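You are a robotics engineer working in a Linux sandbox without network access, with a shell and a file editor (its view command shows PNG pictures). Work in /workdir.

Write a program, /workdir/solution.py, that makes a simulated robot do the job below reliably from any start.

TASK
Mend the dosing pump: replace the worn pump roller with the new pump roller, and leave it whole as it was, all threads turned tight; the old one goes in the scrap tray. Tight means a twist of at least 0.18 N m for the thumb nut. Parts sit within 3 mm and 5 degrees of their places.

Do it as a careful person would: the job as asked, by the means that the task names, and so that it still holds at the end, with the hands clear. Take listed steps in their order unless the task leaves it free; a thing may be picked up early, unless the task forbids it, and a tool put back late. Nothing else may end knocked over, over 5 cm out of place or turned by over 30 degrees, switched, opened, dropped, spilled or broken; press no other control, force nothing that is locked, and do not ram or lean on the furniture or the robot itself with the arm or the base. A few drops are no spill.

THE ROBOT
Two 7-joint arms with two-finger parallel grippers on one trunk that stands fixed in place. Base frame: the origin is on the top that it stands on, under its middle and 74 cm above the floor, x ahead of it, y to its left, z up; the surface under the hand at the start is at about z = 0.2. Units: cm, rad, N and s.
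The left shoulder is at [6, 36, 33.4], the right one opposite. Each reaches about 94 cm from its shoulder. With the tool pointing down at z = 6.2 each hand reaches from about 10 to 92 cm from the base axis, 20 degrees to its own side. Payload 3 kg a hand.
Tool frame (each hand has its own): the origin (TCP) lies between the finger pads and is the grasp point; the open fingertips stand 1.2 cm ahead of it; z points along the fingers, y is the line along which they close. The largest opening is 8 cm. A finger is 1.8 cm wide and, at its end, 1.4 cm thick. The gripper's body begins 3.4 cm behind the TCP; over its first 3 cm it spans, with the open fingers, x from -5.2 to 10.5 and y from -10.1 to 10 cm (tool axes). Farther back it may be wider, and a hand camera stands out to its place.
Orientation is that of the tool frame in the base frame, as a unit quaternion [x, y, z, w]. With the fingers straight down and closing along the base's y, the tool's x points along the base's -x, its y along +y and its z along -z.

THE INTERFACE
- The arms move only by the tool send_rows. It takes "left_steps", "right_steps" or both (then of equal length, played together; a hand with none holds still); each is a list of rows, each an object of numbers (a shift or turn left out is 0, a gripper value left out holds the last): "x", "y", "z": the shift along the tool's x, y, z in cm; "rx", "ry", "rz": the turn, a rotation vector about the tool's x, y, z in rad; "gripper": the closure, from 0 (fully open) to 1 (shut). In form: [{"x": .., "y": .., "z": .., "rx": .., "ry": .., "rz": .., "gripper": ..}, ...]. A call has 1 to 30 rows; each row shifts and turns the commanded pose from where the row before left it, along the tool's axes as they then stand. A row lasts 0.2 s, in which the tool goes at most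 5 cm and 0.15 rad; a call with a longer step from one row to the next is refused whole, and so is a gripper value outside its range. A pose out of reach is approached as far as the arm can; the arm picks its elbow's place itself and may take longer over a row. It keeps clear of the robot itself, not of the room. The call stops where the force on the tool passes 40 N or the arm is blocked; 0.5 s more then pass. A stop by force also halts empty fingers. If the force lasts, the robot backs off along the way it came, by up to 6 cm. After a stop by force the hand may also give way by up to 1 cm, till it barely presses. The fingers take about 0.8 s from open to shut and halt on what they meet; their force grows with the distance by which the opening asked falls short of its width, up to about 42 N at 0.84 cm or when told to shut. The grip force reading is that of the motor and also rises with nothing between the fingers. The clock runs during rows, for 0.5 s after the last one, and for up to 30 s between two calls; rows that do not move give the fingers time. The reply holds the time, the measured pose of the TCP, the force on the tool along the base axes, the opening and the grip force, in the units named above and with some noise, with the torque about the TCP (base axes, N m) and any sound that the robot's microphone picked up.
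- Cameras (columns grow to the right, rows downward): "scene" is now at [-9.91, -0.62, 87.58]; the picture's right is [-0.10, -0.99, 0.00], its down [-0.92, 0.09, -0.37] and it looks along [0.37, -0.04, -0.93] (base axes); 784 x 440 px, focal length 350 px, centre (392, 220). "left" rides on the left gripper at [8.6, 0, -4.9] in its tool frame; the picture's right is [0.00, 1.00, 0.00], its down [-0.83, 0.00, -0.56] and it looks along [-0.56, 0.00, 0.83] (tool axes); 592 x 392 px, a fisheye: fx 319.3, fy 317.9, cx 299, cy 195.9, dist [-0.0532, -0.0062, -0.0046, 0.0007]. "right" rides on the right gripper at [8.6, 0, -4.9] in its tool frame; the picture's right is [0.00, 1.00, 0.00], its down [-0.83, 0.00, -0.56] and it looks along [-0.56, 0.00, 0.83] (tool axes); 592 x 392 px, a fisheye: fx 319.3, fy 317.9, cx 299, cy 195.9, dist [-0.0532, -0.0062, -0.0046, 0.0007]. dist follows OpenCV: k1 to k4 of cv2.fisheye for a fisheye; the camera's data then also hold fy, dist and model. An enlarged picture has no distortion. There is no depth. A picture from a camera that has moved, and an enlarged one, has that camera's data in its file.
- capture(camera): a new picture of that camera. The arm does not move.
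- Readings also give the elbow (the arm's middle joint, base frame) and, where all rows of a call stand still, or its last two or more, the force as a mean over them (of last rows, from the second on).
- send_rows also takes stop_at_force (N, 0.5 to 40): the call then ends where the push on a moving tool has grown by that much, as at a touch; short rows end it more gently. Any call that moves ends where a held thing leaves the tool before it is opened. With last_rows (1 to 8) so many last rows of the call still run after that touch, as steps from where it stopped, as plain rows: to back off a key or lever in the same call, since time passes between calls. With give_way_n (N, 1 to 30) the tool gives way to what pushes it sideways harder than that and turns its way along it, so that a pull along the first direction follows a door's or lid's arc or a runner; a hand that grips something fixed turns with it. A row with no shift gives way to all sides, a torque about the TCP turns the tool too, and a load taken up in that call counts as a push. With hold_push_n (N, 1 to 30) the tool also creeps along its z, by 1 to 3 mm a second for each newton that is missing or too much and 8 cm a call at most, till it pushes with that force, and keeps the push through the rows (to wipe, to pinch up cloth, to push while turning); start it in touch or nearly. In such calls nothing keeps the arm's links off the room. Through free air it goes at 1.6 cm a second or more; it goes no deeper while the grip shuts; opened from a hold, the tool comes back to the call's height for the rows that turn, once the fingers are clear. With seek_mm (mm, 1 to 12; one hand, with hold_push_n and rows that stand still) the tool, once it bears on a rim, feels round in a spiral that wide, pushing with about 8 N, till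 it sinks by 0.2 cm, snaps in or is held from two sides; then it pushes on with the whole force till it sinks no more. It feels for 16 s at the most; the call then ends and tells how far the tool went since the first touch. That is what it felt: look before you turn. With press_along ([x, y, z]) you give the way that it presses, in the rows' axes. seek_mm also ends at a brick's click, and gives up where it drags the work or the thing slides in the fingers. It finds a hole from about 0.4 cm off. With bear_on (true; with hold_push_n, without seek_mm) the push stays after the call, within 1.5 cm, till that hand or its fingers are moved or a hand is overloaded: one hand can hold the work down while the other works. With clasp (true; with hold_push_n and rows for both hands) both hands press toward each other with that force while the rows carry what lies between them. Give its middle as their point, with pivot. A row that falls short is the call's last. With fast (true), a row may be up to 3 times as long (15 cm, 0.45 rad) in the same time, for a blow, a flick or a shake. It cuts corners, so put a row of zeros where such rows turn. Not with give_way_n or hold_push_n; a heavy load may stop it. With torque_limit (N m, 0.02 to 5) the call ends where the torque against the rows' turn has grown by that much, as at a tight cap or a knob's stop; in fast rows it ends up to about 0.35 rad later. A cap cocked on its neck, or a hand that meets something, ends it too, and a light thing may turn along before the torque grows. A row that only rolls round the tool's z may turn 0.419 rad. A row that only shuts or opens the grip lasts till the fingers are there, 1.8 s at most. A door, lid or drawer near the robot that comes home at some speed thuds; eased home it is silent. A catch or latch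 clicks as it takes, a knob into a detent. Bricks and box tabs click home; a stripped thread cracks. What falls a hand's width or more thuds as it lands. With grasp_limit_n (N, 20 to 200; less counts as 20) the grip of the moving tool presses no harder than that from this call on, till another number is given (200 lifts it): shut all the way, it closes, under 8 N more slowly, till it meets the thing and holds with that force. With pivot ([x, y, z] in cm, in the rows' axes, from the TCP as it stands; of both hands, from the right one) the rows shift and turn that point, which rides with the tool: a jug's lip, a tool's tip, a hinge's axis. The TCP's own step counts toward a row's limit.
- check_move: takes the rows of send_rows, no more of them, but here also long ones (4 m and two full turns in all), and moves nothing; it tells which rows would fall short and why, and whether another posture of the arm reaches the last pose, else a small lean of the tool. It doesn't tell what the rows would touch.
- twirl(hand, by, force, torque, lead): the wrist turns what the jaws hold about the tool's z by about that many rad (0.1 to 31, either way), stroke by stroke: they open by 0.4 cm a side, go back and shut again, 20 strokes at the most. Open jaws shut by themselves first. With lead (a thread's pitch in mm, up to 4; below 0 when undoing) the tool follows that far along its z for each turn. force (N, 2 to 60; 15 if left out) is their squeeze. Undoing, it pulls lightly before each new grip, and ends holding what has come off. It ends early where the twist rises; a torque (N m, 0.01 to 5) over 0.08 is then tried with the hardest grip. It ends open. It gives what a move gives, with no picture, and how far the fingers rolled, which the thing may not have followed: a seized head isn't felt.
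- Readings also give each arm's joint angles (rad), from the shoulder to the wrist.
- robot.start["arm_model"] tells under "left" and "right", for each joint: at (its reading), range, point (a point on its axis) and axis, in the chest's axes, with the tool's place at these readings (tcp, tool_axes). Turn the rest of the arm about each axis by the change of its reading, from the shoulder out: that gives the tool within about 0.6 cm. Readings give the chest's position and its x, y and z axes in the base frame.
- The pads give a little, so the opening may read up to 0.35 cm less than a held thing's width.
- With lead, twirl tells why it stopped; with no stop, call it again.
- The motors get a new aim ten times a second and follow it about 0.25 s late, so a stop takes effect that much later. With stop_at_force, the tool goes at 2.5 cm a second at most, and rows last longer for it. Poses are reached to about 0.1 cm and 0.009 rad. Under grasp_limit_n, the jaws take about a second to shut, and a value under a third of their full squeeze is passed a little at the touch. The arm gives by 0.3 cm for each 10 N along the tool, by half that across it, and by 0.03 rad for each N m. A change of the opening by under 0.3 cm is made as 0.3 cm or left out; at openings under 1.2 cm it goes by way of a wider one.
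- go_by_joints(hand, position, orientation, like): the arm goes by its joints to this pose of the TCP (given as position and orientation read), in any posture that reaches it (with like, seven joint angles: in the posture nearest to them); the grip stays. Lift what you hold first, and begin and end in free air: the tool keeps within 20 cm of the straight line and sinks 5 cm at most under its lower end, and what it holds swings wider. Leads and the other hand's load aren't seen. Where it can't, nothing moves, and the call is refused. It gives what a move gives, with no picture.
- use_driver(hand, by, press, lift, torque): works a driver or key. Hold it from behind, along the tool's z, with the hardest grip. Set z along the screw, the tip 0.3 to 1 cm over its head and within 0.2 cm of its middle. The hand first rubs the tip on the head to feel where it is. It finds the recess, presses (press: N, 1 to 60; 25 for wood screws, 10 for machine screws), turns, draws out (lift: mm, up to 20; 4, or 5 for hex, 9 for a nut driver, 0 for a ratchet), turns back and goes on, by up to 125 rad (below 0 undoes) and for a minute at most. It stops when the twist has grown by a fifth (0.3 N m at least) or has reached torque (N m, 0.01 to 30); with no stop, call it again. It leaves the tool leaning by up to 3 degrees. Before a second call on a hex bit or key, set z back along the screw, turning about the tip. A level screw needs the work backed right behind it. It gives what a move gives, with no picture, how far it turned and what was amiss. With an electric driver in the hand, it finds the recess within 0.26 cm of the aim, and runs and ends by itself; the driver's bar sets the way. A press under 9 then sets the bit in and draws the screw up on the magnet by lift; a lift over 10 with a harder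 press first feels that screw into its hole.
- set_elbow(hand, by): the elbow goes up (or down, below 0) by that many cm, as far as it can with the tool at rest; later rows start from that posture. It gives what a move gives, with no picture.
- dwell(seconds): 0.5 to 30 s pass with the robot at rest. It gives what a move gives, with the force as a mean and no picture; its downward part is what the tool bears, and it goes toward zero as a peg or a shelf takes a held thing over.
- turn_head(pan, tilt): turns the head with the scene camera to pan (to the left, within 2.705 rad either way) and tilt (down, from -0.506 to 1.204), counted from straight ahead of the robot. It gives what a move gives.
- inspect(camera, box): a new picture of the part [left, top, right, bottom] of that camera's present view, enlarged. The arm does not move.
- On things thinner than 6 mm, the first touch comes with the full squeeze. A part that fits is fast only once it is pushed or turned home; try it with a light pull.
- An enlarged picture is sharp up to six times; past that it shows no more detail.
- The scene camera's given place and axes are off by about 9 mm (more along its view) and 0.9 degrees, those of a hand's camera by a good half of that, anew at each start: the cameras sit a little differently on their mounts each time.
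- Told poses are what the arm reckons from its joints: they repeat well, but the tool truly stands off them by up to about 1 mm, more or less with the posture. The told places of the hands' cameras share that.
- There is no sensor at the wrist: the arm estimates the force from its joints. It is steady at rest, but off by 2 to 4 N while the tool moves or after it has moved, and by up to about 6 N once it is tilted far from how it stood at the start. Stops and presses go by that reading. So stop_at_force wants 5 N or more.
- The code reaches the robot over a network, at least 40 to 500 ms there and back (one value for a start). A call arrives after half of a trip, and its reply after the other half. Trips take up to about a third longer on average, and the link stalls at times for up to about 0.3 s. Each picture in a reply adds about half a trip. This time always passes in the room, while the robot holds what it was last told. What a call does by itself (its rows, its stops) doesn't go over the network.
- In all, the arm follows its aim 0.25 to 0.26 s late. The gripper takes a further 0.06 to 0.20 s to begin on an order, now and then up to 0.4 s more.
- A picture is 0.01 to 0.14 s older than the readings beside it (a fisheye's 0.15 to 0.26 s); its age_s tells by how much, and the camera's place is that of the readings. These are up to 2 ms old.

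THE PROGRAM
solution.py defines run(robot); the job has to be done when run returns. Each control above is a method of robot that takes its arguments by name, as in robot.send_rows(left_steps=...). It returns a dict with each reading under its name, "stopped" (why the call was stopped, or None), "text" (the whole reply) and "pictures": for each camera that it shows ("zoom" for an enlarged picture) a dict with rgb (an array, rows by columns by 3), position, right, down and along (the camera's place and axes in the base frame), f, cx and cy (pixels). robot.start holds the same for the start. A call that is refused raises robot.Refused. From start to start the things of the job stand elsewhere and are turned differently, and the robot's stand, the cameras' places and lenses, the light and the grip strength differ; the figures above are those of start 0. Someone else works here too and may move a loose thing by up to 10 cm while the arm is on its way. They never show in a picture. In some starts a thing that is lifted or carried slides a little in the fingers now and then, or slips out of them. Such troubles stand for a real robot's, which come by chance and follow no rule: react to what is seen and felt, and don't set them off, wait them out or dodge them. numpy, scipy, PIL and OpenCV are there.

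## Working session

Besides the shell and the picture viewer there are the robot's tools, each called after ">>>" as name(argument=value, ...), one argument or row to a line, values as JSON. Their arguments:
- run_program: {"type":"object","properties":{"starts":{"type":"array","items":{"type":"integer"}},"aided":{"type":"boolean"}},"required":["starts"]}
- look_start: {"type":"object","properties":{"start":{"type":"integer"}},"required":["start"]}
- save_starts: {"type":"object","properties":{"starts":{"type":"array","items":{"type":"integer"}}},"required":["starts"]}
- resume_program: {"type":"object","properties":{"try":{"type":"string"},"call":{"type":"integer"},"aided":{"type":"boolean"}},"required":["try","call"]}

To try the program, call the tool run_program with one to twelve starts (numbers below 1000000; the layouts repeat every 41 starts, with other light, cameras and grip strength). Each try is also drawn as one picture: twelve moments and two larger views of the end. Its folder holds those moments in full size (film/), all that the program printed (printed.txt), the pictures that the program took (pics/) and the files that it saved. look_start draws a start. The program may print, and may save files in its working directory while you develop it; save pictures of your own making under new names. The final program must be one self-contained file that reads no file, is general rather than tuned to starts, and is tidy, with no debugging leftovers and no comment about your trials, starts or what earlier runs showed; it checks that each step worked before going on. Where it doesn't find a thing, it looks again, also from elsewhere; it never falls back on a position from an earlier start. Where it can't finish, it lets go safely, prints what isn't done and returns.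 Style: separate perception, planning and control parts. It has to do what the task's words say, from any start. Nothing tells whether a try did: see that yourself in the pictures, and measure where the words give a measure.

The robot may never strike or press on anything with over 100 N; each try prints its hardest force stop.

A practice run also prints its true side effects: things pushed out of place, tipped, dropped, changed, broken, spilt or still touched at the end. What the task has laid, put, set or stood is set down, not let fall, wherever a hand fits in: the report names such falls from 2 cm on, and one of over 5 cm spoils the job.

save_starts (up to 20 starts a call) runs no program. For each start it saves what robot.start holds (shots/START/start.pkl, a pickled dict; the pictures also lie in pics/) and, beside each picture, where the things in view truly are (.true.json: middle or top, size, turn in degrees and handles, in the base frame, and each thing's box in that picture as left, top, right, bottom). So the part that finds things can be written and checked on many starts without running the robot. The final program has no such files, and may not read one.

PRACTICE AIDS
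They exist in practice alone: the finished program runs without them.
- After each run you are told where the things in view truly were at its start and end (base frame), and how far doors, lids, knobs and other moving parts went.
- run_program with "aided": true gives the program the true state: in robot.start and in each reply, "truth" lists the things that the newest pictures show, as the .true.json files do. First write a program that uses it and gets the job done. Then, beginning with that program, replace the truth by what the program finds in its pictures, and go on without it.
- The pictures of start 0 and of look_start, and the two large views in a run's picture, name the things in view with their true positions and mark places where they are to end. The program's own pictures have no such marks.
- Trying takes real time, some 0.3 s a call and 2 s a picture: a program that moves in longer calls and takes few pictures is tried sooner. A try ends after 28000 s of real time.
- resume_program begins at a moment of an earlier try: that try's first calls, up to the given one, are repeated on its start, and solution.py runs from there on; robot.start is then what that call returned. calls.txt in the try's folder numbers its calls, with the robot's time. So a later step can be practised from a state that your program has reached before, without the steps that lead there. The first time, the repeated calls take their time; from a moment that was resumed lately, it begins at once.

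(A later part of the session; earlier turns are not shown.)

```bash
cd /workdir && sed -n '421,$p' src/5_control.py
```

```text
                if hand and self.examine(hand, thing, guess):
                    return
            tried.append(top)
            thing.pose = None
        raise Setback(f"the {thing.name} is not to be found")

    def find_worn_roller(self):
        """Finds the worn roller in the open pump, and returns the seat that it stands on."""
        scene, roller = self.scene, self.scene.worn_roller
        view = self.look(self.mover.hands[0], scene.middle + (ROTOR_TOP + 2.3) * UP, CLOSE_LOOK)
        sighting = spot(view, roller.shape, scene.middle + ROTOR_TOP * UP, 3, LEVEL, [np.eye(4)])
        if sighting.score < SEEN or abs(norm((place_of(sighting.pose) - scene.middle)[:2]) - PIN_CIRCLE) > 0.4:
            raise Setback("no worn roller is to be seen in the pump")
        others = [make_pose(scene.middle) @ spin @ make_pose(-scene.middle) @ sighting.pose for spin in SPINS[8::8]]
        scene.rotor = [roller.shape.solids[0].moved(pose) for pose in others] + [PIN.moved(sighting.pose)]
        roller.pose = sighting.pose
        self.locate(roller)
        return make_pose(np.append(place_of(roller.pose)[:2], BENCH + ROTOR_TOP))

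    def keep_track(self):
        """Looks from the head whether things on the bench have been moved."""
        for thing in self.scene.loose:
            if thing.pose is None or place_of(thing.pose)[2] > 2 or thing is self.scene.worn_roller:
                continue
            rim = thing.shape.top_at(thing.pose) + lathe((0, 2))[::6]
            if self.mover.obstacles(without=thing).in_sight(rim, self.head_view.eye).all():
                view = self.overview(place_of(thing.pose), 14)
                if refine([view], thing.shape, thing.pose, LEVEL, 0.8).score < GLIMPSED:
                    sighting = best_of(self.sightings(view, thing, place_of(thing.pose), 11))
                    if sighting.score > thing.shape.sure:
                        thing.pose = sighting.pose

    def confirm(self, hand, thing):
        """Makes sure that the thing below the hand is still where it was measured; returns the small difference."""
        sighting = refine([hand.picture()], thing.shape, thing.pose, LEVEL)
        offset = thing.shape.middle_at(sighting.pose) - thing.shape.middle_at(thing.pose)
        if sighting.score < GLIMPSED or norm(offset) > 0.3:
            raise Setback(f"the {thing.name} is no longer where it was")
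        return offset

    def check_load(self, hand):
        """Measures how the load sits in the jaws."""
        view, shape = hand.picture(), hand.load.shape
        slid, swivelled = (best_of(refine([view], shape, hand.pose @ hand.held, play, reach, hand.pose[:3, :3])
                                   for reach in (0.3, 0.8)) for play in (SLID, SWIVELLED))
        sighting = swivelled if swivelled.score > slid.score + 0.12 else slid
        if sighting.score > GLIMPSED:
            hand.held = inv(hand.pose) @ sighting.pose


class Aside:
    """A goal for a thing: any free place on the bench."""

    def __init__(self, scout, lying=False):
        self.scout, self.scene, self.mover, self.lying = scout, scout.scene, scout.mover, lying

    def prepare(self):
        self.scout.keep_track()

    def suits(self, held):
        return True

    def places(self, hand, thing):
        """The places from which the hand that works on the pump can take the thing further."""
        main, other = self.mover.hands
        planner = replace(self.mover.planner(main), obstacles=self.scene.obstacles(other.arm.trunk + [0, 0, 0, 3], thing))
        onward, balls = onward_grips(thing.shape, self.lying), hand_balls(thing.shape.width + FINGER_ROOM)
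        frames = Places([], [])
        for spot, cost in islice(self.scene.free_spots(thing, planner.obstacles, [main.arm, other.arm]), 16):
            for frame in make_pose(spot) @ (SPINS[::2] if self.lying else SPINS[:1]):
                stance = planner.stance(frame @ onward, balls, HOVER, 0.1, choice=1)
                if stance:
                    frames.poses.append(frame)
                    frames.costs.append(cost + stance.cost / 2)
        return spread_over(frames, attitudes(thing.shape, self.lying))

    def put(self, hand, pose):
        """Lowers the load until the ground bears it, and lets go."""
        tool = pose @ inv(hand.held)
        hand.move(raised(tool, 1.5), pace=0.5, stop_at_force=2 * TOUCH)
        if not hand.follow([raised(tool, -1.5)], pace=0.1, stop_at_force=TOUCH):
            raise Setback(f"nothing bears the {hand.load.name}")
        hand.release()

    def reached(self, thing):
        return thing.shape.middle_at(thing.pose)[2] < 3 and not self.scene.in_tray(thing)


class IntoTray(Aside):
    """A goal for a thing: the floor of the scrap tray."""

    def prepare(self):
        self.scout.locate(self.scene.tray)

    def places(self, hand, thing):
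        offsets = grid(1.5, 1.5).reshape(-1, 3)
        frames = Places([self.scene.tray.pose @ make_pose(offset + TRAY_FLOOR * UP) for offset in offsets],
                        norm(offsets, axis=1))
        lying = spread_over(Places(SPINS[::2], np.ones(12)), attitudes(thing.shape, lying=True))
        return spread_over(frames, Places(*map(np.concatenate, zip(attitudes(thing.shape), lying))))

    def reached(self, thing):
        if self.scene.in_tray(thing):
            self.scout.locate(self.scene.tray)
        return self.scene.in_tray(thing)


class OntoSeat:
    """A goal for a thing: a seat on the pump, with pins or studs `depth` cm long that go into the thing."""

    def __init__(self, scout, seat, depth):
        self.scout, self.seat, self.depth = scout, seat, depth

    def prepare(self):
        pass

    def suits(self, held):
        return lean_of(held @ FINGERS_DOWN) < 0.3

    def places(self, hand, thing):
        poses = self.seat @ symmetries(thing.shape)[:len(SPINS)]
        return Places(poses, np.zeros(len(poses)))

    def slide_on(self, hand, pose, enough):
        """Slides the load down until it is no more than `enough` cm over its seat, feeling for the hole if need be."""
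        def gap():
            return place_of(hand.pose @ hand.held - pose)[2]

        hand.align(shift(z=self.depth + 0.5) @ pose @ inv(hand.held))
        self.scout.check_load(hand)
        if not self.suits(hand.held):
            raise Setback(f"the {hand.load.name} has shifted in the jaws")
        hand.align(shift(z=self.depth + 0.25) @ pose @ inv(hand.held))
        hand.follow([shift(z=-0.4) @ pose @ inv(hand.held)], pace=0.1, stop_at_force=TOUCH)
        if gap() > enough:
            hand.send([{}] * 5, hold_push_n=15, seek_mm=3, press_along=(-hand.pose[2, :3]).tolist())
        if gap() > enough:
            raise Setback(f"the {hand.load.name} does not go onto its seat")

    def put(self, hand, pose):
        self.slide_on(hand, pose, 0.25)
        hand.release()

    def reached(self, thing):
        error = inv(self.seat) @ thing.pose
        return (norm(place_of(error)) < 0.25 and lean_of(error) < 0.07
                and (thing.shape is not COVER or abs(error[0, 1]) < 0.05))


class OntoStud(OntoSeat):
    """A goal for a nut: screwed down tight on a stud."""

    def __init__(self, scout, seat):
        super().__init__(scout, seat, BENCH + STUD_TOP - seat[2, 3])
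        self.tight = False

    def suits(self, held):
        return lean_of(held @ FINGERS_DOWN) < 0.07 and norm(place_of(held)[:2]) < 0.2

    def put(self, hand, pose):
        self.slide_on(hand, pose, self.depth - LEAD_IN)
        hand.let_go()
        try:
            self.tight = "torque asked" in hand.twirl(1, lowest=place_of(self.seat)[2] + NUT.grip, torque=TIGHTENING)
        finally:
            hand.open(NUT.width + FINGER_ROOM)

    def reached(self, thing):
        return self.tight and super().reached(thing)


class Fitter:
    """Moves things to their goals, and checks each time that they are there."""

    def __init__(self, scout):
        self.scout, self.scene, self.mover = scout, scout.scene, scout.mover

    def halfway(self, thing):
        """The goals for a thing that has to be gripped anew, best first."""
        return [Aside(self.scout)] + [Aside(self.scout, lying=True)] * (thing.shape is not COVER)

    def bring(self, thing, goal):
        for _ in range(ATTEMPTS):
            try:
                hand = next((hand for hand in self.mover.hands if hand.load is thing), None)
                if hand:
                    self.put(hand, self.halfway(hand.load))
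                    continue
                self.scout.locate(thing)
                if goal.reached(thing):
                    return
                self.put(*self.pick(thing, goal))
            except (Setback, Slip) as setback:
                print(f"Trying again, as {setback}.")
        raise Setback(f"the {thing.name} could not be brought to its place")

    def plan_pick(self, hand, thing, goal):
        """A stance to take the thing with a grip that also lets it be put at the goal, and the grip's width."""
        planner, places = self.mover.planner(hand, thing), goal.places(hand, thing)
        for sway, (grip, width) in product(sways(thing), grips(thing.shape)):
            if goal.suits(inv(grip)):
                balls = hand_balls(width + FINGER_ROOM)
                stance = planner.stance(thing.pose @ symmetries(thing.shape) @ grip @ sway, balls, HOVER)
                if stance and planner.stance(places.poses @ grip, balls, HOVER, costs=places.costs):
                    return stance, grip, width
        return None

    def pick(self, thing, goal):
        """Takes the thing up. Returns the hand, and the goals that are open to it, best first."""
        goals = [goal, *self.halfway(thing)]
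        main, other = self.mover.hands
        for hand, first in [(main, 0), *product((main, other), range(1, len(goals)))]:
            self.mover.clear_the_way(self.mover.other(hand), place_of(thing.pose))
            plan = self.plan_pick(hand, thing, goals[first])
            if plan and hand is other and self.scout.examine(hand, thing, thing.pose):
                plan = self.plan_pick(hand, thing, goals[first])
            if plan:
                self.take(hand, thing, *plan)
                return hand, goals[first:]
        raise Setback(f"no hand can get at the {thing.name}")

    def take(self, hand, thing, stance, grip, width):
        hand.open(width + FINGER_ROOM)
        self.mover.travel(hand, stance.posture)
        tool = make_pose(self.scout.confirm(hand, thing)) @ stance.pose
        try:
            hand.align(raised(tool, 1.5))
            hand.align(tool)
            studs = place_of(self.scene.pump.pose @ STUDS)
            if thing.shape is NUT and norm((place_of(thing.pose) - studs) / [0.5, 0.5, 1.5], axis=1).min() < 1:
                if "come off" not in hand.twirl(-1):
                    raise Setback(f"the {thing.name} does not come off")
                tool = hand.pose
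            hand.close()
            if not thing.shape.width - 0.45 < hand.width < width + 0.25:
                raise Setback(f"the jaws have missed the {thing.name}")
        except Setback:
            hand.open(width + FINGER_ROOM)
            hand.rise_to(stance.pose[2, 3] + HOVER)
            raise
        hand.carry(thing, tool @ inv(grip))
        self.scout.check_load(hand)
        hand.rise_to(stance.pose[2, 3] + HOVER)
        self.scout.check_load(hand)

    def put(self, hand, goals):
        """Puts the load at the first of the goals that can be reached as it is held, and returns that goal."""
        thing = hand.load
        for goal in (goal for goal in goals if goal.suits(hand.held)):
            goal.prepare()
            places, balls = goal.places(hand, thing), hand_balls(hand.width + FINGER_ROOM)
            stance = self.mover.planner(hand).stance(places.poses @ inv(hand.held), balls, HOVER, -0.2, places.costs)
            if stance:
                pose = stance.pose @ hand.held
                self.mover.travel(hand, stance.posture)
                self.scout.check_load(hand)
                try:
                    goal.put(hand, pose)
                finally:
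                    hand.rise_to(stance.pose[2, 3] + HOVER)
                return goal
        raise Setback(f"there is no way to put the {thing.name} down")

    def let_go(self):
        """Puts down whatever is still held, as gently as can be."""
        for hand in self.mover.hands:
            with suppress(Setback, Slip):
                if hand.load:
                    self.put(hand, self.halfway(hand.load))
            with suppress(Setback, Slip):
                if hand.load:
                    hand.follow([shift(z=-hand.pose[2, 3]) @ hand.pose], pace=0.3, stop_at_force=TOUCH)
                    hand.release()


class Repair:
    """The job, step by step."""

    def __init__(self, robot):
        self.scene = Scene()
        self.mover = Mover(robot, self.scene)
        self.scout = Scout(robot, self.scene, self.mover)
        self.fitter = Fitter(self.scout)
        self.pin = None                        # the seat of the roller that is changed

    def look_round(self):
        persist(self.scout.find_pump)
        self.scout.glance_round()
        persist(self.scout.survey_pump)
        persist(self.scout.locate, self.scene.tray)
        persist(self.scout.locate, self.scene.new_roller)

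    def take_off_the_nuts(self):
        for nut in self.scene.nuts:
            self.fitter.bring(nut, Aside(self.scout))

    def take_off_the_cover(self):
        self.fitter.bring(self.scene.cover, Aside(self.scout))

    def scrap_the_worn_roller(self):
        self.pin = persist(self.scout.find_worn_roller)
        self.fitter.bring(self.scene.worn_roller, IntoTray(self.scout))

    def fit_the_new_roller(self):
        self.fitter.bring(self.scene.new_roller, OntoSeat(self.scout, self.pin, NEW_ROLLER.height))

    def put_the_cover_back(self):
        seat = self.scene.pump.pose @ COVER_SEAT
        self.fitter.bring(self.scene.cover, OntoSeat(self.scout, seat, STUD_TOP - COVER_SEAT[2, 3]))

    def screw_the_nuts_tight(self):
        for nut, stud in zip(self.scene.nuts, STUDS):
            self.fitter.bring(nut, OntoStud(self.scout, self.scene.pump.pose @ stud))

    def carry_out(self):
        steps = [self.look_round, self.take_off_the_nuts, self.take_off_the_cover, self.scrap_the_worn_roller,
                 self.fit_the_new_roller, self.put_the_cover_back, self.screw_the_nuts_tight]
        try:
            while steps:
                steps[0]()
                print(f"Done: {steps.pop(0).__name__.replace('_', ' ')}.")
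        except Setback as setback:
            print(f"Giving up, as {setback}.")
        finally:
            self.fitter.let_go()
            for hand in self.mover.hands:
                with suppress(Setback):
                    self.mover.withdraw(hand)
            if steps:
                print(f"Not done: {', '.join(step.__name__.replace('_', ' ') for step in steps)}.")


def persist(step, *arguments):
    """Runs a step, and again if it meets a setback."""
    for _ in range(4):
        try:
            return step(*arguments)
        except Setback as setback:
            print(f"Trying again, as {setback}.")
    return step(*arguments)


def run(robot):
    Repair(robot).carry_out()
```

```bash
cd /workdir && cat dev/wrap.py dev/ed.py dev/build.sh dev/l.sh dev/s.sh; cat dev/t18.py; ls runs | tail -30
```

```text
# ---------------- development wrapper ----------------
import sys as _sys, pickle as _pickle, time as _time, traceback as _tb
np.set_printoptions(precision=2, suppress=True, linewidth=200)
_LOG = []; _ST = {'t': 0, 'truth': [], 'tag': ''}
_NAMES = {'first thumb nut': 'thumb nut', 'second thumb nut': 'thumb nut', 'cover': 'pump cover', 'new roller': 'pump roller', 'worn roller': 'worn pump roller', 'scrap tray': 'doser scrap'}
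_OUT = None
def _say(*a):
    print(f"[{_ST['t']:.0f}]", *a, file=_OUT, flush=True)
def _err(thing, pose):
    if pose is None: return 'None'
    mid = thing.shape.middle_at(pose); s = f'{mid} lean {np.degrees(lean_of(pose)):.1f}'
    ts = [x for x in _ST['truth'] if x['name'] == _NAMES.get(thing.name)]
    if ts:
        x = min(ts, key=lambda x: norm(mid - x.get('centre', x.get('top'))))
        s += f" ERR {mid - x.get('centre', x.get('top'))} truetilt {x.get('tilt')}"
        if thing.name == 'cover': s += f" yawerr {(np.degrees(np.arctan2(pose[1,0],pose[0,0])) - x['yaw']) % 180 - 90:.1f}"
    return s
class _Robot:
    def __init__(s, r): s.r = r; s.start = r.start; s.Refused = r.Refused; s.n = 0
    def __getattr__(s, name):
        def f(**k):
            s.n += 1
            try: r = getattr(s.r, name)(**k)
            except s.Refused as e:
                _say('   REFUSED', name, e, {a: b for a, b in k.items() if 'steps' not in a}); raise
            _ST['t'] = r.get('time_s', _ST['t'])
            if r.get('pictures'):
                t = r.get('truth', []); _ST['truth'] = t['things'] if isinstance(t, dict) else t
                for cam, p in r['pictures'].items():
                    p = dict(p); p['png'] = cv2.imencode('.jpg', p.pop('rgb'), [1, 97, cv2.IMWRITE_JPEG_SAMPLING_FACTOR, cv2.IMWRITE_JPEG_SAMPLING_FACTOR_444])[1]
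                    for h in _ST['job'].mover.hands:
                        if h.side == cam:
                            T = h.pose @ h.camera; p.update(position=T[:3, 3], right=T[:3, 0], down=T[:3, 1], along=T[:3, 2], hand=h.pose, held=h.held)
                    _LOG.append(dict(tag=_ST['tag'], cam=k.get('camera'), pic=p, truth=_ST['truth'], mount={h.side: h.mount for h in _ST['job'].mover.hands}, head_error=_ST['job'].scout.head_error))
                    _say(f'   .pic {len(_LOG)-1} {cam}')
            side = k.get('hand') or ('left' if 'left_steps' in k else 'right' if 'right_steps' in k else None)
            if side and side + '_position' in r:
                g = lambda n: np.array(r[side + '_' + n])
                _say(f"   .{s.n} {name} {side[0]} {len(k.get(side + '_steps', []))}", {a: (round(b, 2) if isinstance(b, float) else b) for a, b in k.items() if a not in ('hand', 'position', 'orientation', 'like') and 'steps' not in a}, g('position'), 'F', g('ft_force'), 'Mz', g('moment')[2], 'w', g('width'), 'q', g('joint angles'), r.get('fingers rolled', ''), ('STOP ' + r['stopped']) if r['stopped'] else '', r['text'].split('\n')[-1] if 'seek_mm' in k else '')
            if name == 'check_move' and 'fall short' in r['text']: _say('   check_move:', r['text'][:200])
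            return r
        return f
def _trace(cls, name, show):
    old = getattr(cls, name)
    def new(self, *a, **k):
        t0 = _time.process_time(); out = old(self, *a, **k)
        s = show(self, out, *a, **k)
        if s is not None: _say(f'{name}: {s} (pic {len(_LOG)-1}, cpu {_time.process_time()-t0:.1f})')
        return out
    setattr(cls, name, new)
_refine = refine
def refine(*a, **k):
    out = _refine(*a, **k); _ST['score'] = out.score; return out
_trace(Scout, 'examine', lambda s, o, h, t, g: f"{t.name} {o} sc {_ST['score']:.2f} {_err(t, t.pose)}")
_best_of = best_of
def best_of(s):
    out = _best_of(s); _ST['score'] = out.score; return out
_trace(Scout, 'confirm', lambda s, o, h, t: f"{t.name} {o} sc {_ST['score']:.2f} {_err(t, make_pose(o) @ t.pose)}")
_trace(Scout, 'check_load', lambda s, o, h: f"{h.load.name} sc {_ST['score']:.2f} held {place_of(h.held)} {np.degrees(np.arctan2(h.held[0,2], -h.held[2,2])):.1f} {_err(h.load, h.pose @ h.held)}")
_trace(Scout, 'survey_pump', lambda s, o: f"{s.mover.hands[0].side} {s.mover.hands[0].mount} {s.scene.middle} head {s.head_error} leaflet {place_of(s.scene.leaflet.pose)} bare {(s.scene.bare > 2).sum()}")
_trace(Scout, 'sightings', lambda s, o, v, t, p, h: f"{t.name} at {p} " + ' '.join(f'{x.score:.2f}{t.shape.middle_at(x.pose).round(1)}' for x in islice(distinct(o, t.shape), 3)) if h > 5 else None)
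_trace(Fitter, 'plan_pick', lambda s, o, h, t, g: f"{t.name} {h.side} {type(g).__name__} " + (f"cost {o[0].cost:.1f} slant {np.degrees(np.arctan2(-o[1][0,2], -o[1][2,2])):.0f}" if o else 'none'))
_trace(Planner, 'joint_way', lambda s, o, g, rise, r: f"{len(o)} rise {rise} from {s.posture} to {g}")
_print = print
def print(*a, **k):
    if 'file' not in k: _say('SAY', *a)
    _print(*a, **k)
def _main(robot):
    _ST['job'] = Repair(robot); _ST['job'].carry_out()
def run(robot):
    global _OUT
    _OUT = open('out.txt', 'w')
    try: _main(_Robot(robot))
    except Exception: _tb.print_exc(file=_OUT); _print('EXCEPTION')
    _OUT.close(); _pickle.dump(_LOG, open('log.pkl', 'wb'))
def edit(p,*pairs):
    s=open(p).read()
    for pair in pairs:
        if len(pair)==2:
            a,b=pair; assert s.count(a)>=1,('missing',a); s=s.replace(a,b)
        else:
            a,z,b=pair; i=s.index(a); j=s.index(z,i) if z else len(s); s=s[:i]+b+s[j:]
    open(p,'w').write(s)
G,M,V,P,C=['/workdir/src/'+n+'.py' for n in('1_geometry','2_models','3_perception','4_planning','5_control')]
cd /workdir; cat src/[1-5]_*.py > dev/sol.py
if [ "$1" = final ]; then cp dev/sol.py solution.py; elif [ "$1" = dev ]; then cat dev/sol.py dev/wrap.py $2 > solution.py; fi
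python -m pyflakes dev/sol.py 2>/dev/null || python -m py_compile dev/sol.py
# log slice: sh dev/l.sh NNN_startS t0 t1 [grep -v pattern]
awk -F'[][]' -v a=$2 -v b=$3 '$2>=a && $2<=b' /workdir/runs/$1/out.txt | grep -vE "\.pic|${4:-go_by_joints [lr] }" | sed -E "s/stopped in row ([0-9]+) \([a-z]+ hand\): the force on the tool changed by as much as was asked.*/touch\1/; s/ q \[[^]]*\]//; s/send_rows //; s/'stop_at_force'/saf/; s/\{\} //; s/ +/ /g; s/, cpu [0-9.]+//" | cut -c1-${5:-170}
# summary of a run: sh dev/s.sh NNN
for d in /workdir/runs/$1_start*; do echo "== $(basename $d) $(tail -1 $d/out.txt | cut -d' ' -f1) done:$(grep -c 'SAY Done' $d/out.txt)"; grep -E "SAY (Try|Giv|Not)|Error|REFUSED" $d/out.txt | cut -c1-${2:-130} | head -${3:-8}; done
from dv import *
import re
def survey(run):
    L=load(run); txt=open(f'runs/{run}/out.txt').read()
    m=re.search(r'survey_pump: (\w+) .*leaflet \[(.*?)\].*pic (\d+)',txt); n=int(m[3])
    head=[e for e in L[:n] if e['cam']=='scene' and e['pic']['f']<400][-1]
    head=dict(head,head_error=L[-1]['head_error'])
    lf=next((tr(e,'dosing pump leaflet') for e in L if tr(e,'dosing pump leaflet')),None) or shot(int(run.split('start')[1])%41)[1]('dosing pump leaflet')
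    T=make_pose([*lf[0]['centre'][:2],.2])@turn(z=np.radians(lf[0]['yaw']+90))@shift(-9.4)
    return view(head),[view(e,L=L) for e in L[n-4:n+1]],T,np.array(m[2].split(),float)
if __name__=='__main__':
    ims=[]
    for run in sys.argv[1:]:
        h,vs,T,est=survey(run); E=make_pose(est,T[:3,:3])
        ims.append(draw(h,[(LEAFLET,T),(LEAFLET,E)],label=run))
        for v in vs[:3]: ims.append(draw(v,[(LEAFLET,T),(LEAFLET,E)],centre=(296,196),half=296))
    sheet(ims,4)
007_start0
007_start16
007_start22
007_start28
008_start0
009_start0
009_start28
009_start3
009_start5
010_start0
011_start0
011_start17
011_start2
011_start22
011_start28
011_start3
012_start1
012_start17
012_start24
012_start28
012_start4
012_start6
013_start17
014_start11
014_start13
014_start17
014_start23
014_start28
014_start4
015_start28
```

```bash
cd /workdir && for r in runs/014_start4 runs/014_start17 runs/014_start28; do echo $r; grep -n "twirl" $r/printed.txt | cut -c1-330; done
```

```text
runs/014_start4
runs/014_start17
runs/014_start28
```

```bash
cd /workdir && for r in runs/014_start4 runs/014_start17 runs/014_start28 runs/015_start28; do echo $r; grep -B1 "twirl" $r/out.txt | grep -v '^--' | sed -E "s/ +/ /g; s/'force': 25, //; s/Mz [-0-9.]+ //" | cut -c1-260; done
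```

```text
runs/014_start4
[169] .131 send_rows l 1 {'stop_at_force': 12.0} [30.96 51.52 10.32] F [-0.7 0.3 0.9] w 3.75 q [ 0.42 -0.35 -1.25 2.99 -0.91 0.43 -2.05] 
[230] .132 twirl l 0 {'by': -18.85, 'lead': -1.0} [31.01 51.51 10.31] F [ 0.9 -0.2 0.2] w 3.92 q [-0.1 -0.19 -0.58 3.04 -0.39 0.28 2.09] -5.306 
[257] .155 send_rows l 3 {'stop_at_force': 12.0} [31. 51.51 10.49] F [-0.2 -1.4 0.5] w 3.61 q [ 0.41 -0.36 -1.25 2.99 -0.92 0.43 -1.08] 
[324] .156 twirl l 0 {'by': -18.85, 'lead': -1.0} [31.03 51.5 10.52] F [-0.3 1.5 -1.1] w 3.92 q [-0.01 -0.22 -0.7 3.03 -0.46 0.31 1.64] -6.301 
[325] .157 send_rows l 1 {'stop_at_force': 12.0} [31.01 51.46 10.83] F [-0.2 0.7 -1.1] w 3.92 q [-0.02 -0.23 -0.69 3.03 -0.47 0.33 1.64] 
[388] .158 twirl l 0 {'by': -18.85, 'lead': -1.0} [31.1 51.58 10.82] F [-0.6 -1.3 -0.1] w 3.92 q [-0.05 -0.23 -0.65 3.03 -0.46 0.32 2.08] -5.271 
[391] .161 send_rows l 1 {'stop_at_force': 12.0} [31.04 51.53 11.1 ] F [-0.6 0.5 -0.9] w 3.92 q [-0.05 -0.24 -0.65 3.03 -0.46 0.35 2.08] 
[462] .162 twirl l 0 {'by': -18.85, 'lead': -1.0} [31.01 51.54 11.15] F [-0.3 -0.3 0.4] w 3.89 q [-0.08 -0.24 -0.61 3.03 -0.42 0.35 1.68] -5.952 
[463] .163 send_rows l 1 {'stop_at_force': 12.0} [30.99 51.54 11.36] F [-0.8 0.2 -0.4] w 3.89 q [-0.09 -0.25 -0.61 3.03 -0.42 0.36 1.69] 
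[526] .164 twirl l 0 {'by': -18.85, 'lead': -1.0} [31.09 51.59 11.31] F [-0.8 -0.1 -0.5] w 3.95 q [-0.16 -0.24 -0.51 3.03 -0.36 0.36 2.07] -5.271 
[527] .165 send_rows l 1 {'stop_at_force': 12.0} [31.03 51.51 11.74] F [-1.1 -0.2 -0.7] w 3.95 q [-0.17 -0.26 -0.5 3.04 -0.36 0.38 2.08] 
[591] .166 twirl l 0 {'by': -18.85, 'lead': -1.0} [31.04 51.52 11.83] F [-0.4 -0.6 0.9] w 3.84 q [-0.27 -0.26 -0.37 3.03 -0.24 0.39 2.08] -5.969 
[614] .186 send_rows l 4 {'stop_at_force': 12.0} [31.03 51.52 11. ] F [0.1 0. 0.7] w 3.84 q [ 0.38 -0.4 -1.22 2.99 -0.92 0.47 0.25] 
[641] .187 twirl l 0 {'by': -18.85, 'lead': -1.0} [31.01 51.52 11.52] F [ 0. -0.9 -1.8] w 2.52 q [ 0.02 -0.29 -0.76 3.03 -0.56 0.37 1.76] -3.84 STOP it has come off its thread and is still held 
[694] .231 send_rows l 1 {'stop_at_force': 12.0} [31. 39.46 10.45] F [-1.5 -0.7 -0.3] w 3.64 q [-2.14 -0.32 1.8 2.72 -2.4 -0.46 -2.65] 
[761] .232 twirl l 0 {'by': -18.85, 'lead': -1.0} [31.08 39.49 10.68] F [-0.4 0. -0.7] w 3.89 q [-2.04 -0.48 1.64 2.77 -2.13 -0.58 1.77] -17.279 
[762] .233 send_rows l 1 {'stop_at_force': 12.0} [30.97 39.41 10.75] F [ 0.5 -0.2 -0.3] w 3.89 q [-2.03 -0.48 1.63 2.77 -2.13 -0.58 1.78] 
[837] .234 twirl l 0 {'by': -18.85, 'lead': -1.0} [30.99 39.49 10.97] F [-0.9 0. -0.2] w 3.89 q [-1.98 -0.49 1.59 2.79 -2.11 -0.58 1.6 ] -15.533 
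[838] .235 send_rows l 1 {'stop_at_force': 12.0} [30.98 39.49 11.05] F [-1.4 0.6 -0.7] w 3.89 q [-1.98 -0.48 1.59 2.78 -2.13 -0.57 1.62] 
[870] .236 twirl l 0 {'by': -18.85, 'lead': -1.0} [31.02 39.45 11.66] F [-1.3 -0.7 -1.3] w 2.49 q [-1.94 -0.47 1.56 2.77 -2.18 -0.58 1.68] -6.283 STOP it has come off its thread and is still held 
[1228] .536 send_rows l 19 {'stop_at_force': 6.0} [30.89 51.47 11.01] F [-1.8 -0.9 -0.3] w 2.44 q [-2.79 0.39 1.96 2.99 -0.88 0.47 -2.87] STOP stopped in row 9 (left hand): the force on the tool changed by as much as was asked; the commanded pose now lies on t
[1242] .537 twirl l 0 {'by': 18.85, 'lead': 1.0, 'torque': 0.3} [30.96 51.68 11.01] F [-9.2 17.2 -0.1] w 2.55 q [-2.65 0.55 1.73 2.95 -0.89 0.59 -0.83] 1.082 STOP the arm was blocked; the commanded pose is now the measured one 
[1265] .561 send_rows l 4 {'stop_at_force': 12.0} [31.01 51.48 10.99] F [-0.8 -0.5 0.4] w 3.75 q [-2.78 0.38 1.95 2.99 -0.9 0.46 0.1 ] 
[1282] .562 twirl l 0 {'by': -18.85, 'lead': -1.0} [31.05 51.5 11.53] F [-0.7 -0.1 0.1] w 2.52 q [-2.8 0.43 1.95 3. -0.88 0.47 1.63] -2.618 STOP it has come off its thread and is still held 
[1299] .582 send_rows l 19 {'stop_at_force': 6.0} [31.01 51.4 11.03] F [-1.3 -2. -0.6] w 2.49 q [-2.77 0.39 1.94 2.99 -0.92 0.47 1.37] STOP stopped in row 11 (left hand): the force on the tool changed by as much as was asked; the commanded pose now lies on the
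[1301] .583 twirl l 0 {'by': 18.85, 'lead': 1.0, 'torque': 0.3} [31.01 51.4 11.03] F [-1. -1.6 -0.7] w 2.52 q [-2.77 0.39 1.94 2.99 -0.92 0.47 1.37] 0.0 STOP the wrist has no room to roll 
[1343] .619 send_rows l 4 {'stop_at_force': 12.0} [31.04 51.53 11.01] F [-1.1 -0.2 -0.3] w 3.7 q [ 0.38 -0.4 -1.22 2.99 -0.94 0.46 -2.98] 
[1378] .620 twirl l 0 {'by': -18.85, 'lead': -1.0} [31. 51.75 11.12] F [-0.2 -0.5 -0.1] w 0.0 q [ 0.38 -0.4 -1.22 2.98 -0.92 0.48 -1.26] -4.904 STOP the grip shut on nothing 
[1556] .747 send_rows l 5 {'hold_push_n': 15, 'seek_mm': 3, 'press_along': [-0.009906684711556833, 0.004229146098592719, 0.9999419842777392]} [31.01 51.5 11.06] F [-0.8 -0.6 0.2] w 2.49 q [ 0.39 -0.41 -1.22 2.98 -0.95 0.49 -1.5 ] STOP stopped in row 5 (left ha
[1618] .748 twirl l 0 {'by': 18.85, 'lead': 1.0, 'torque': 0.3} [31.01 51.41 10.73] F [-0.3 -0.3 -0.3] w 3.89 q [ 0.17 -0.27 -0.94 3.02 -0.7 0.35 -1.32] 15.359 
[1619] .749 send_rows l 1 {'stop_at_force': 12.0} [30.97 51.54 10.73] F [-0.4 -0.5 -0.6] w 3.89 q [ 0.17 -0.27 -0.94 3.02 -0.7 0.35 -1.32] 
[1682] .750 twirl l 0 {'by': 18.85, 'lead': 1.0, 'torque': 0.3} [30.98 51.53 10.47] F [ 0. -1.9 -0.1] w 3.89 q [ 0.31 -0.3 -1.14 3.01 -0.85 0.36 -2.27] 16.755 
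[1683] .751 send_rows l 1 {'stop_at_force': 12.0} [30.98 51.53 10.47] F [ 0. -1.7 -0.1] w 3.89 q [ 0.31 -0.3 -1.14 3.01 -0.85 0.36 -2.27] 
[1720] .752 twirl l 0 {'by': 18.85, 'lead': 1.0, 'torque': 0.3} [31.02 51.47 10.32] F [-0.6 -0.6 0.4] w 3.86 q [ 0.07 -0.22 -0.81 3.03 -0.59 0.29 -1.07] 5.445 STOP the twist at the wrist rose to the torque asked for 
[1776] .801 send_rows l 18 {'stop_at_force': 6.0} [31.01 39.56 10.98] F [-0.3 -0.4 0.2] w 2.44 q [-1.32 0.32 1.39 2.71 2.41 -0.48 -0.84] STOP stopped in row 10 (left hand): the force on the tool changed by as much as was asked; the commanded pose now lies on t
[1841] .802 twirl l 0 {'by': 18.85, 'lead': 1.0, 'torque': 0.3} [31.01 39.5 10.86] F [-1.8 -0.8 -0.9] w 3.86 q [-1.38 0.46 1.5 2.77 2.15 -0.57 -3.18] 18.326 
[1843] .804 send_rows l 1 {'stop_at_force': 12.0} [31.07 39.56 10.64] F [-1.9 -0.6 -1.3] w 3.86 q [-1.36 0.44 1.48 2.76 2.16 -0.56 -3.19] 
[1906] .805 twirl l 0 {'by': 18.85, 'lead': 1.0, 'torque': 0.3} [31. 39.51 10.68] F [-0.8 -1.5 -0.7] w 3.86 q [-1.4 0.47 1.52 2.78 2.11 -0.57 -3.15] 15.708 
[1909] .808 send_rows l 1 {'stop_at_force': 12.0} [30.95 39.57 10.36] F [-0.8 -0.1 0.3] w 3.86 q [-1.36 0.43 1.48 2.78 2.15 -0.53 -3.2 ] 
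[1943] .809 twirl l 0 {'by': 18.85, 'lead': 1.0, 'torque': 0.3} [30.98 39.43 10.29] F [-1.9 -1.4 0.7] w 3.86 q [-0.95 0.19 0.96 2.67 2.69 -0.39 -1.34] 3.386 STOP the twist at the wrist rose to the torque asked for 
runs/014_start17
[101] .72 send_rows r 3 {'stop_at_force': 12.0} [26.04 16.53 10.44] F [-0.3 0. 0.8] w 3.74 q [ 0.92 0.42 0.28 2.17 -0.22 0.58 -0.28] 
[175] .73 twirl r 0 {'by': -18.85, 'lead': -1.0} [26.03 16.55 10.64] F [ 2.3 -1. 0.8] w 3.89 q [ 0.21 0.73 1.01 2.11 -0.9 0.82 -3.35] -16.074 
[175] .74 send_rows r 1 {'stop_at_force': 12.0} [26.04 16.53 10.72] F [ 2.6 -1.1 2. ] w 3.89 q [ 0.21 0.73 1.01 2.11 -0.9 0.82 -3.35] 
[237] .75 twirl r 0 {'by': -18.85, 'lead': -1.0} [26.08 16.43 10.95] F [ 0.6 0.6 -0.9] w 3.86 q [ 0.18 0.74 1.04 2.12 -0.93 0.82 -3.33] -12.566 
[238] .76 send_rows r 1 {'stop_at_force': 12.0} [26.05 16.52 11.06] F [-1.1 0. -1.7] w 3.86 q [ 0.18 0.74 1.04 2.12 -0.93 0.83 -3.33] 
[284] .77 twirl r 0 {'by': -18.85, 'lead': -1.0} [26.04 16.55 11.69] F [ 0.5 -0.7 1.4] w 2.46 q [ 0.15 0.75 1.07 2.12 -0.92 0.84 -3.34] -9.425 STOP it has come off its thread and is still held 
[327] .116 send_rows r 4 {'stop_at_force': 12.0} [26.08 4.53 10.32] F [ 1. -0.4 2.2] w 3.62 q [ 0.38 0.23 0.67 2.55 -0.36 0.42 -0.04] 
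[389] .117 twirl r 0 {'by': -18.85, 'lead': -1.0} [26.04 4.51 10.49] F [ 0.2 -0.1 2.4] w 3.86 q [-0.25 0.65 1.25 2.48 -1.04 0.73 -3.42] -13.282 
[390] .118 send_rows r 1 {'stop_at_force': 12.0} [26.04 4.51 10.59] F [0.2 0.1 2.6] w 3.86 q [-0.25 0.65 1.25 2.48 -1.04 0.73 -3.43] 
[464] .119 twirl r 0 {'by': -18.85, 'lead': -1.0} [26.02 4.53 10.76] F [-1.7 -1. 1.4] w 3.86 q [-0.26 0.64 1.26 2.48 -1.04 0.72 -3.45] -15.708 
[464] .120 send_rows r 1 {'stop_at_force': 12.0} [26.12 4.54 10.93] F [-1.7 -0.3 0. ] w 3.86 q [-0.27 0.64 1.26 2.48 -1.03 0.72 -3.45] 
[510] .121 twirl r 0 {'by': -18.85, 'lead': -1.0} [26.06 4.52 11.63] F [0.8 1.6 0.2] w 2.46 q [-0.29 0.62 1.29 2.48 -0.98 0.72 -3.32] -9.25 STOP it has come off its thread and is still held 
[850] .408 send_rows r 19 {'stop_at_force': 6.0} [26.05 16.51 11.06] F [ 1.5 -0.7 0.9] w 2.44 q [ 1.02 0.39 0.18 2.18 -0.12 0.57 -3.16] STOP stopped in row 9 (right hand): the force on the tool changed by as much as was asked; the commanded pose now lies on th
[914] .409 twirl r 0 {'by': 18.85, 'lead': 1.0, 'torque': 0.3} [26.03 16.5 10.78] F [-0.1 0.1 0.3] w 3.86 q [ 0.94 0.41 0.26 2.18 -0.21 0.57 0.06] 18.85 
[915] .410 send_rows r 1 {'stop_at_force': 12.0} [26.04 16.5 10.78] F [-0.1 0.3 0.3] w 3.86 q [ 0.94 0.41 0.26 2.18 -0.21 0.57 0.06] 
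[981] .411 twirl r 0 {'by': 18.85, 'lead': 1.0, 'torque': 0.3} [26.05 16.48 10.5 ] F [-0.2 -0.9 0.7] w 3.86 q [ 1.46 0.41 -0.24 2.18 0.16 0.55 2.08] 17.977 
[982] .412 send_rows r 1 {'stop_at_force': 12.0} [26.05 16.48 10.5 ] F [-0.2 -0.5 0.8] w 3.86 q [ 1.46 0.41 -0.24 2.18 0.16 0.55 2.08] 
[1005] .413 twirl r 0 {'by': 18.85, 'lead': 1.0, 'torque': 0.3} [26.04 16.51 10.51] F [ 1.3 -1.2 1.7] w 3.86 q [ 0.8 0.43 0.4 2.17 -0.32 0.59 -0.84] 0.716 STOP the twist at the wrist rose to the torque asked for 
[1055] .459 send_rows r 19 {'stop_at_force': 6.0} [26.05 4.52 11. ] F [ 2.8 -1.5 3.7] w 2.49 q [ 0.9 0.16 0.19 2.57 -0.07 0.41 -0.42] STOP stopped in row 10 (right hand): the force on the tool changed by as much as was asked; the commanded pose now lies on the
[1119] .460 twirl r 0 {'by': 18.85, 'lead': 1.0, 'torque': 0.3} [26.05 4.51 10.69] F [-0.8 -0.7 0.6] w 3.89 q [ 0.93 0.17 0.17 2.57 -0.07 0.4 1.87] 17.977 
[1119] .461 send_rows r 1 {'stop_at_force': 12.0} [26.05 4.51 10.69] F [-0.9 -0.5 0.7] w 3.89 q [ 0.93 0.17 0.17 2.57 -0.07 0.4 1.87] 
[1182] .462 twirl r 0 {'by': 18.85, 'lead': 1.0, 'torque': 0.3} [26.06 4.51 10.41] F [-0.5 1.1 0.4] w 3.89 q [ 0.87 0.18 0.23 2.56 -0.11 0.41 1.73] 15.533 
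[1182] .463 send_rows r 1 {'stop_at_force': 12.0} [26.06 4.51 10.41] F [-0.5 1.1 0.5] w 3.89 q [ 0.87 0.18 0.23 2.56 -0.11 0.41 1.73] 
[1226] .464 twirl r 0 {'by': 18.85, 'lead': 1.0, 'torque': 0.3} [26.04 4.52 10.28] F [-1.1 1.6 -0.2] w 3.89 q [ 0.4 0.23 0.66 2.55 -0.35 0.43 -0.94] 4.084 STOP the twist at the wrist rose to the torque asked for 
runs/014_start28
[148] .106 send_rows l 4 {'stop_at_force': 12.0} [31. 41.52 10.33] F [ 0.6 -0.5 -0.8] w 3.67 q [-1.33 0.35 1.33 2.71 2.34 -0.48 -0.69] 
[218] .107 twirl l 0 {'by': -18.85, 'lead': -1.0} [30.98 41.55 10.42] F [ 0. 0.2 -1. ] w 3.88 q [-0.9 0.17 0.75 2.63 2.87 -0.39 2.06] -6.458 
[221] .110 send_rows l 1 {'stop_at_force': 12.0} [31.07 41.63 10.63] F [ 0.1 0.6 -0.9] w 3.88 q [-0.92 0.17 0.76 2.63 2.88 -0.4 2.04] 
[296] .111 twirl l 0 {'by': -18.85, 'lead': -1.0} [30.99 41.45 10.92] F [-1.1 0.9 -0.7] w 3.86 q [-0.95 0.15 0.82 2.64 2.87 -0.4 1.72] -15.359 
[297] .113 send_rows l 1 {'stop_at_force': 12.0} [31.03 41.58 10.92] F [-0.8 0. -1.1] w 3.86 q [-0.96 0.15 0.81 2.64 2.87 -0.4 1.72] 
[371] .114 twirl l 0 {'by': -18.85, 'lead': -1.0} [30.99 41.53 11.15] F [-0.2 -0.5 -0.5] w 3.86 q [-0.96 0.14 0.83 2.64 2.87 -0.41 1.75] -15.708 
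[372] .115 send_rows l 1 {'stop_at_force': 12.0} [31.01 41.51 11.25] F [-1.1 -0.4 -1.1] w 3.86 q [-0.96 0.14 0.83 2.64 2.88 -0.41 1.74] 
[390] .116 twirl l 0 {'by': -18.85, 'lead': -1.0} [31. 41.47 11.76] F [ 0.1 0.4 -1.4] w 2.45 q [-1.04 0.13 0.91 2.64 2.88 -0.43 1.57] -2.967 STOP it has come off its thread and is still held 
[439] .159 send_rows l 3 {'stop_at_force': 12.0} [31.05 29.54 10.44] F [ 0.5 0.7 -0.4] w 3.65 q [-0.84 0.31 1.29 2.69 2.41 -0.46 -0.44] 
[508] .160 twirl l 0 {'by': -18.85, 'lead': -1.0} [31.02 29.54 10.54] F [-0.6 -0.4 -1.8] w 3.91 q [-0.32 0.16 0.66 2.63 2.87 -0.4 1.92] -8.168 
[509] .161 send_rows l 1 {'stop_at_force': 12.0} [31.01 29.55 10.76] F [-0.1 0.2 -1.3] w 3.91 q [-0.33 0.15 0.67 2.63 2.88 -0.41 1.91] 
[580] .162 twirl l 0 {'by': -18.85, 'lead': -1.0} [31.03 29.58 10.88] F [-0.8 -0.2 0.9] w 3.97 q [-0.3 0.15 0.65 2.62 2.88 -0.41 2.06] -5.585 
[581] .163 send_rows l 1 {'stop_at_force': 12.0} [31.03 29.6 11.04] F [-0.5 -0.2 -0.1] w 3.97 q [-0.32 0.15 0.66 2.62 2.88 -0.42 2.05] 
[657] .164 twirl l 0 {'by': -18.85, 'lead': -1.0} [31.03 29.49 11.26] F [-0.1 0.7 -0.6] w 3.84 q [-0.41 0.15 0.75 2.62 2.87 -0.43 1.71] -15.359 
[658] .166 send_rows l 1 {'stop_at_force': 12.0} [31.09 29.55 11.34] F [ 0.1 0.2 -1.9] w 3.84 q [-0.41 0.15 0.75 2.62 2.88 -0.43 1.7 ] 
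[691] .167 twirl l 0 {'by': -18.85, 'lead': -1.0} [31.05 29.71 11.31] F [-1.1 0. 0.5] w 2.47 q [-0.42 0.15 0.75 2.62 2.88 -0.43 2.06] -0.035 STOP the arm has no room for the strokes 
[709] .183 send_rows l 3 {'stop_at_force': 12.0} [31.04 29.5 10.86] F [-0.1 -0.7 0.8] w 3.76 q [-0.86 0.29 1.3 2.69 2.46 -0.46 0.55] 
[756] .184 twirl l 0 {'by': -18.85, 'lead': -1.0} [30.98 29.46 11.62] F [ 0.9 -0.8 -0.6] w 2.45 q [-0.45 0.14 0.79 2.63 2.88 -0.43 1.66] -10.996 STOP it has come off its thread and is still held 
[1054] .440 send_rows l 19 {'stop_at_force': 6.0} [31.01 41.52 11. ] F [0.3 1.6 0.6] w 2.49 q [-1.27 0.23 1.21 2.67 2.6 -0.43 -1.13] STOP stopped in row 10 (left hand): the force on the tool changed by as much as was asked; the commanded pose now lies on the r
[1119] .441 twirl l 0 {'by': 18.85, 'lead': 1.0, 'torque': 0.3} [31.02 41.5 10.85] F [ 0.2 0. -1.6] w 3.91 q [-1.47 0.48 1.5 2.76 2.14 -0.57 -3.26] 18.326 
[1120] .442 send_rows l 1 {'stop_at_force': 12.0} [31.04 41.48 10.72] F [-0.1 0. -0.5] w 3.91 q [-1.46 0.47 1.49 2.76 2.14 -0.57 -3.26] 
[1185] .443 twirl l 0 {'by': 18.85, 'lead': 1.0, 'torque': 0.3} [31.01 41.49 10.46] F [-0.2 -0.1 -1.3] w 3.91 q [-1.45 0.47 1.5 2.78 2.09 -0.56 -3.65] 6.632 
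[1186] .444 send_rows l 1 {'stop_at_force': 12.0} [31.01 41.49 10.46] F [-0.3 -0.3 -1.5] w 3.91 q [-1.45 0.47 1.5 2.78 2.09 -0.56 -3.65] 
[1256] .445 twirl l 0 {'by': 18.85, 'lead': 1.0, 'torque': 0.3} [30.95 41.61 10.35] F [-0.9 0. -0.9] w 4.07 q [-0.86 0.17 0.75 2.64 2.8 -0.39 -0.74] 12.706 STOP the twist at the wrist rose to the torque asked for 
[1319] .499 send_rows l 19 {'stop_at_force': 6.0} [31.05 29.54 11.3 ] F [ 1.4 -0.2 0.2] w 2.43 q [-1.72 -0.32 1.77 2.69 -2.42 -0.5 -2.14] STOP stopped in row 9 (left hand): the force on the tool changed by as much as was asked; the commanded pose now lies on t
[1383] .500 twirl l 0 {'by': 18.85, 'lead': 1.0, 'torque': 0.3} [31.02 29.52 10.99] F [-0.2 0.7 -0.3] w 3.86 q [-2.01 -0.18 2.15 2.64 -2.77 -0.41 -3.32] 17.279 
[1384] .501 send_rows l 1 {'stop_at_force': 12.0} [31.02 29.52 10.99] F [-0.1 0.9 0.1] w 3.86 q [-2.01 -0.18 2.15 2.64 -2.77 -0.41 -3.32] 
[1448] .502 twirl l 0 {'by': 18.85, 'lead': 1.0, 'torque': 0.3} [31.09 29.54 10.79] F [-0.7 -0.2 -1.2] w 3.86 q [-2.03 -0.2 2.17 2.64 -2.76 -0.41 -3.33] 15.708 
[1448] .503 send_rows l 1 {'stop_at_force': 12.0} [31.09 29.54 10.79] F [-0.6 -0.4 -1.1] w 3.86 q [-2.03 -0.2 2.17 2.64 -2.76 -0.41 -3.33] 
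[1485] .504 twirl l 0 {'by': 18.85, 'lead': 1.0, 'torque': 0.3} [30.99 29.54 10.76] F [ 0.4 1.3 -1.2] w 3.86 q [-1.69 -0.39 1.72 2.72 -2.29 -0.51 -1.59] 4.555 STOP the twist at the wrist rose to the torque asked for 
runs/015_start28
```

```bash
cd /workdir; ls runs/015_start28; tail -30 runs/015_start28/out.txt | cut -c1-250; tail -20 runs/015_start28/printed.txt | cut -c1-250; grep -l twirl runs/*/out.txt runs/*/printed.txt 2>/dev/null | head -40
```

```text
calls.txt
film
film.png
out.txt
printed.txt
solution.py
[494.6] tighten [31.08 41.45 10.45] F [-0.2  0.4 -1.6] w 3.9 q [-1.15  0.23  1.08  2.66  2.63 -0.42  0.35] 2.007 
[496.6]  back [30.96 41.64 10.39] F [-0.1  0.  -0.7] w 3.9 q [-0.84  0.16  0.69  2.63  2.88 -0.39  2.05]  
[504.7] tighten [31.11 41.52 10.35] F [-0.7 -0.7 -0.6] w 3.86 q [-1.12  0.23  1.05  2.66  2.65 -0.41  0.33] 2.007 
[506.6]  back [31.04 41.73 10.45] F [-0.7 -0.4  0.3] w 3.86 q [-0.78  0.15  0.65  2.64  2.87 -0.39  2.06]  
[521.0] tighten [31.06 41.66 10.39] F [ 0.6 -0.1 -0.5] w 3.86 q [-0.92  0.17  0.81  2.64  2.79 -0.39  1.39] 0.541 the twist at the wrist rose to the torque asked for
total 18.604000000000003 time_s: 521.0
left_position: [31.06, 41.66, 10.39]
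left_orientation: [0.831, 0.556, 0.004, -0.002]
left_ft_force: [0.6, -0.1, -0.5]
left_mean force: [0.61, -0.11, -0.54]
left_moment: [-0.08, 0.0, -0.04]
left_width: 3.86
left_grip_force: 0.1
left_joint angles: [-0.923, 0.175, 0.813, 2.644, 2.787, -0.393, 1.391]
left_elbow: [17.4, 41.2, 63.51]
right_position: [38.33, -73.66, 40.7]
right_orientation: [0.03, 1.0, 0.0, 0.0]
right_ft_force: [-0.8, 1.2, 0.4]
right_mean force: [-0.8, 1.19, 0.4]
right_moment: [-0.01, -0.15, -0.07]
right_width: 8.0
right_grip_force: 0.1
right_joint angles: [-0.838, -0.199, -0.023, 2.098, -0.005, 1.241, -0.798]
right_elbow: [7.09, -37.5, 66.01]
chest position: [-0.0, 0.0, 33.41]
chest axes: [[1.0, 0.0, 0.0], [0.0, 1.0, 0.0], [0.0, 0.0, 1.0]]
head pan, tilt: [0.649, 1.031]
fingers rolled: 0.541
strokes: 2
stopped: the twist at the wrist rose to the torque asked for
runs/007_start0/out.txt
runs/007_start16/out.txt
runs/007_start22/out.txt
runs/007_start28/out.txt
runs/008_start0/out.txt
runs/009_start0/out.txt
runs/009_start5/out.txt
runs/011_start0/out.txt
runs/011_start2/out.txt
runs/011_start22/out.txt
runs/011_start28/out.txt
runs/011_start3/out.txt
runs/012_start1/out.txt
runs/012_start17/out.txt
runs/012_start24/out.txt
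runs/012_start28/out.txt
runs/012_start6/out.txt
runs/014_start11/out.txt
runs/014_start13/out.txt
runs/014_start17/out.txt
runs/014_start23/out.txt
runs/014_start28/out.txt
runs/014_start4/out.txt
runs/004_start0/printed.txt
```

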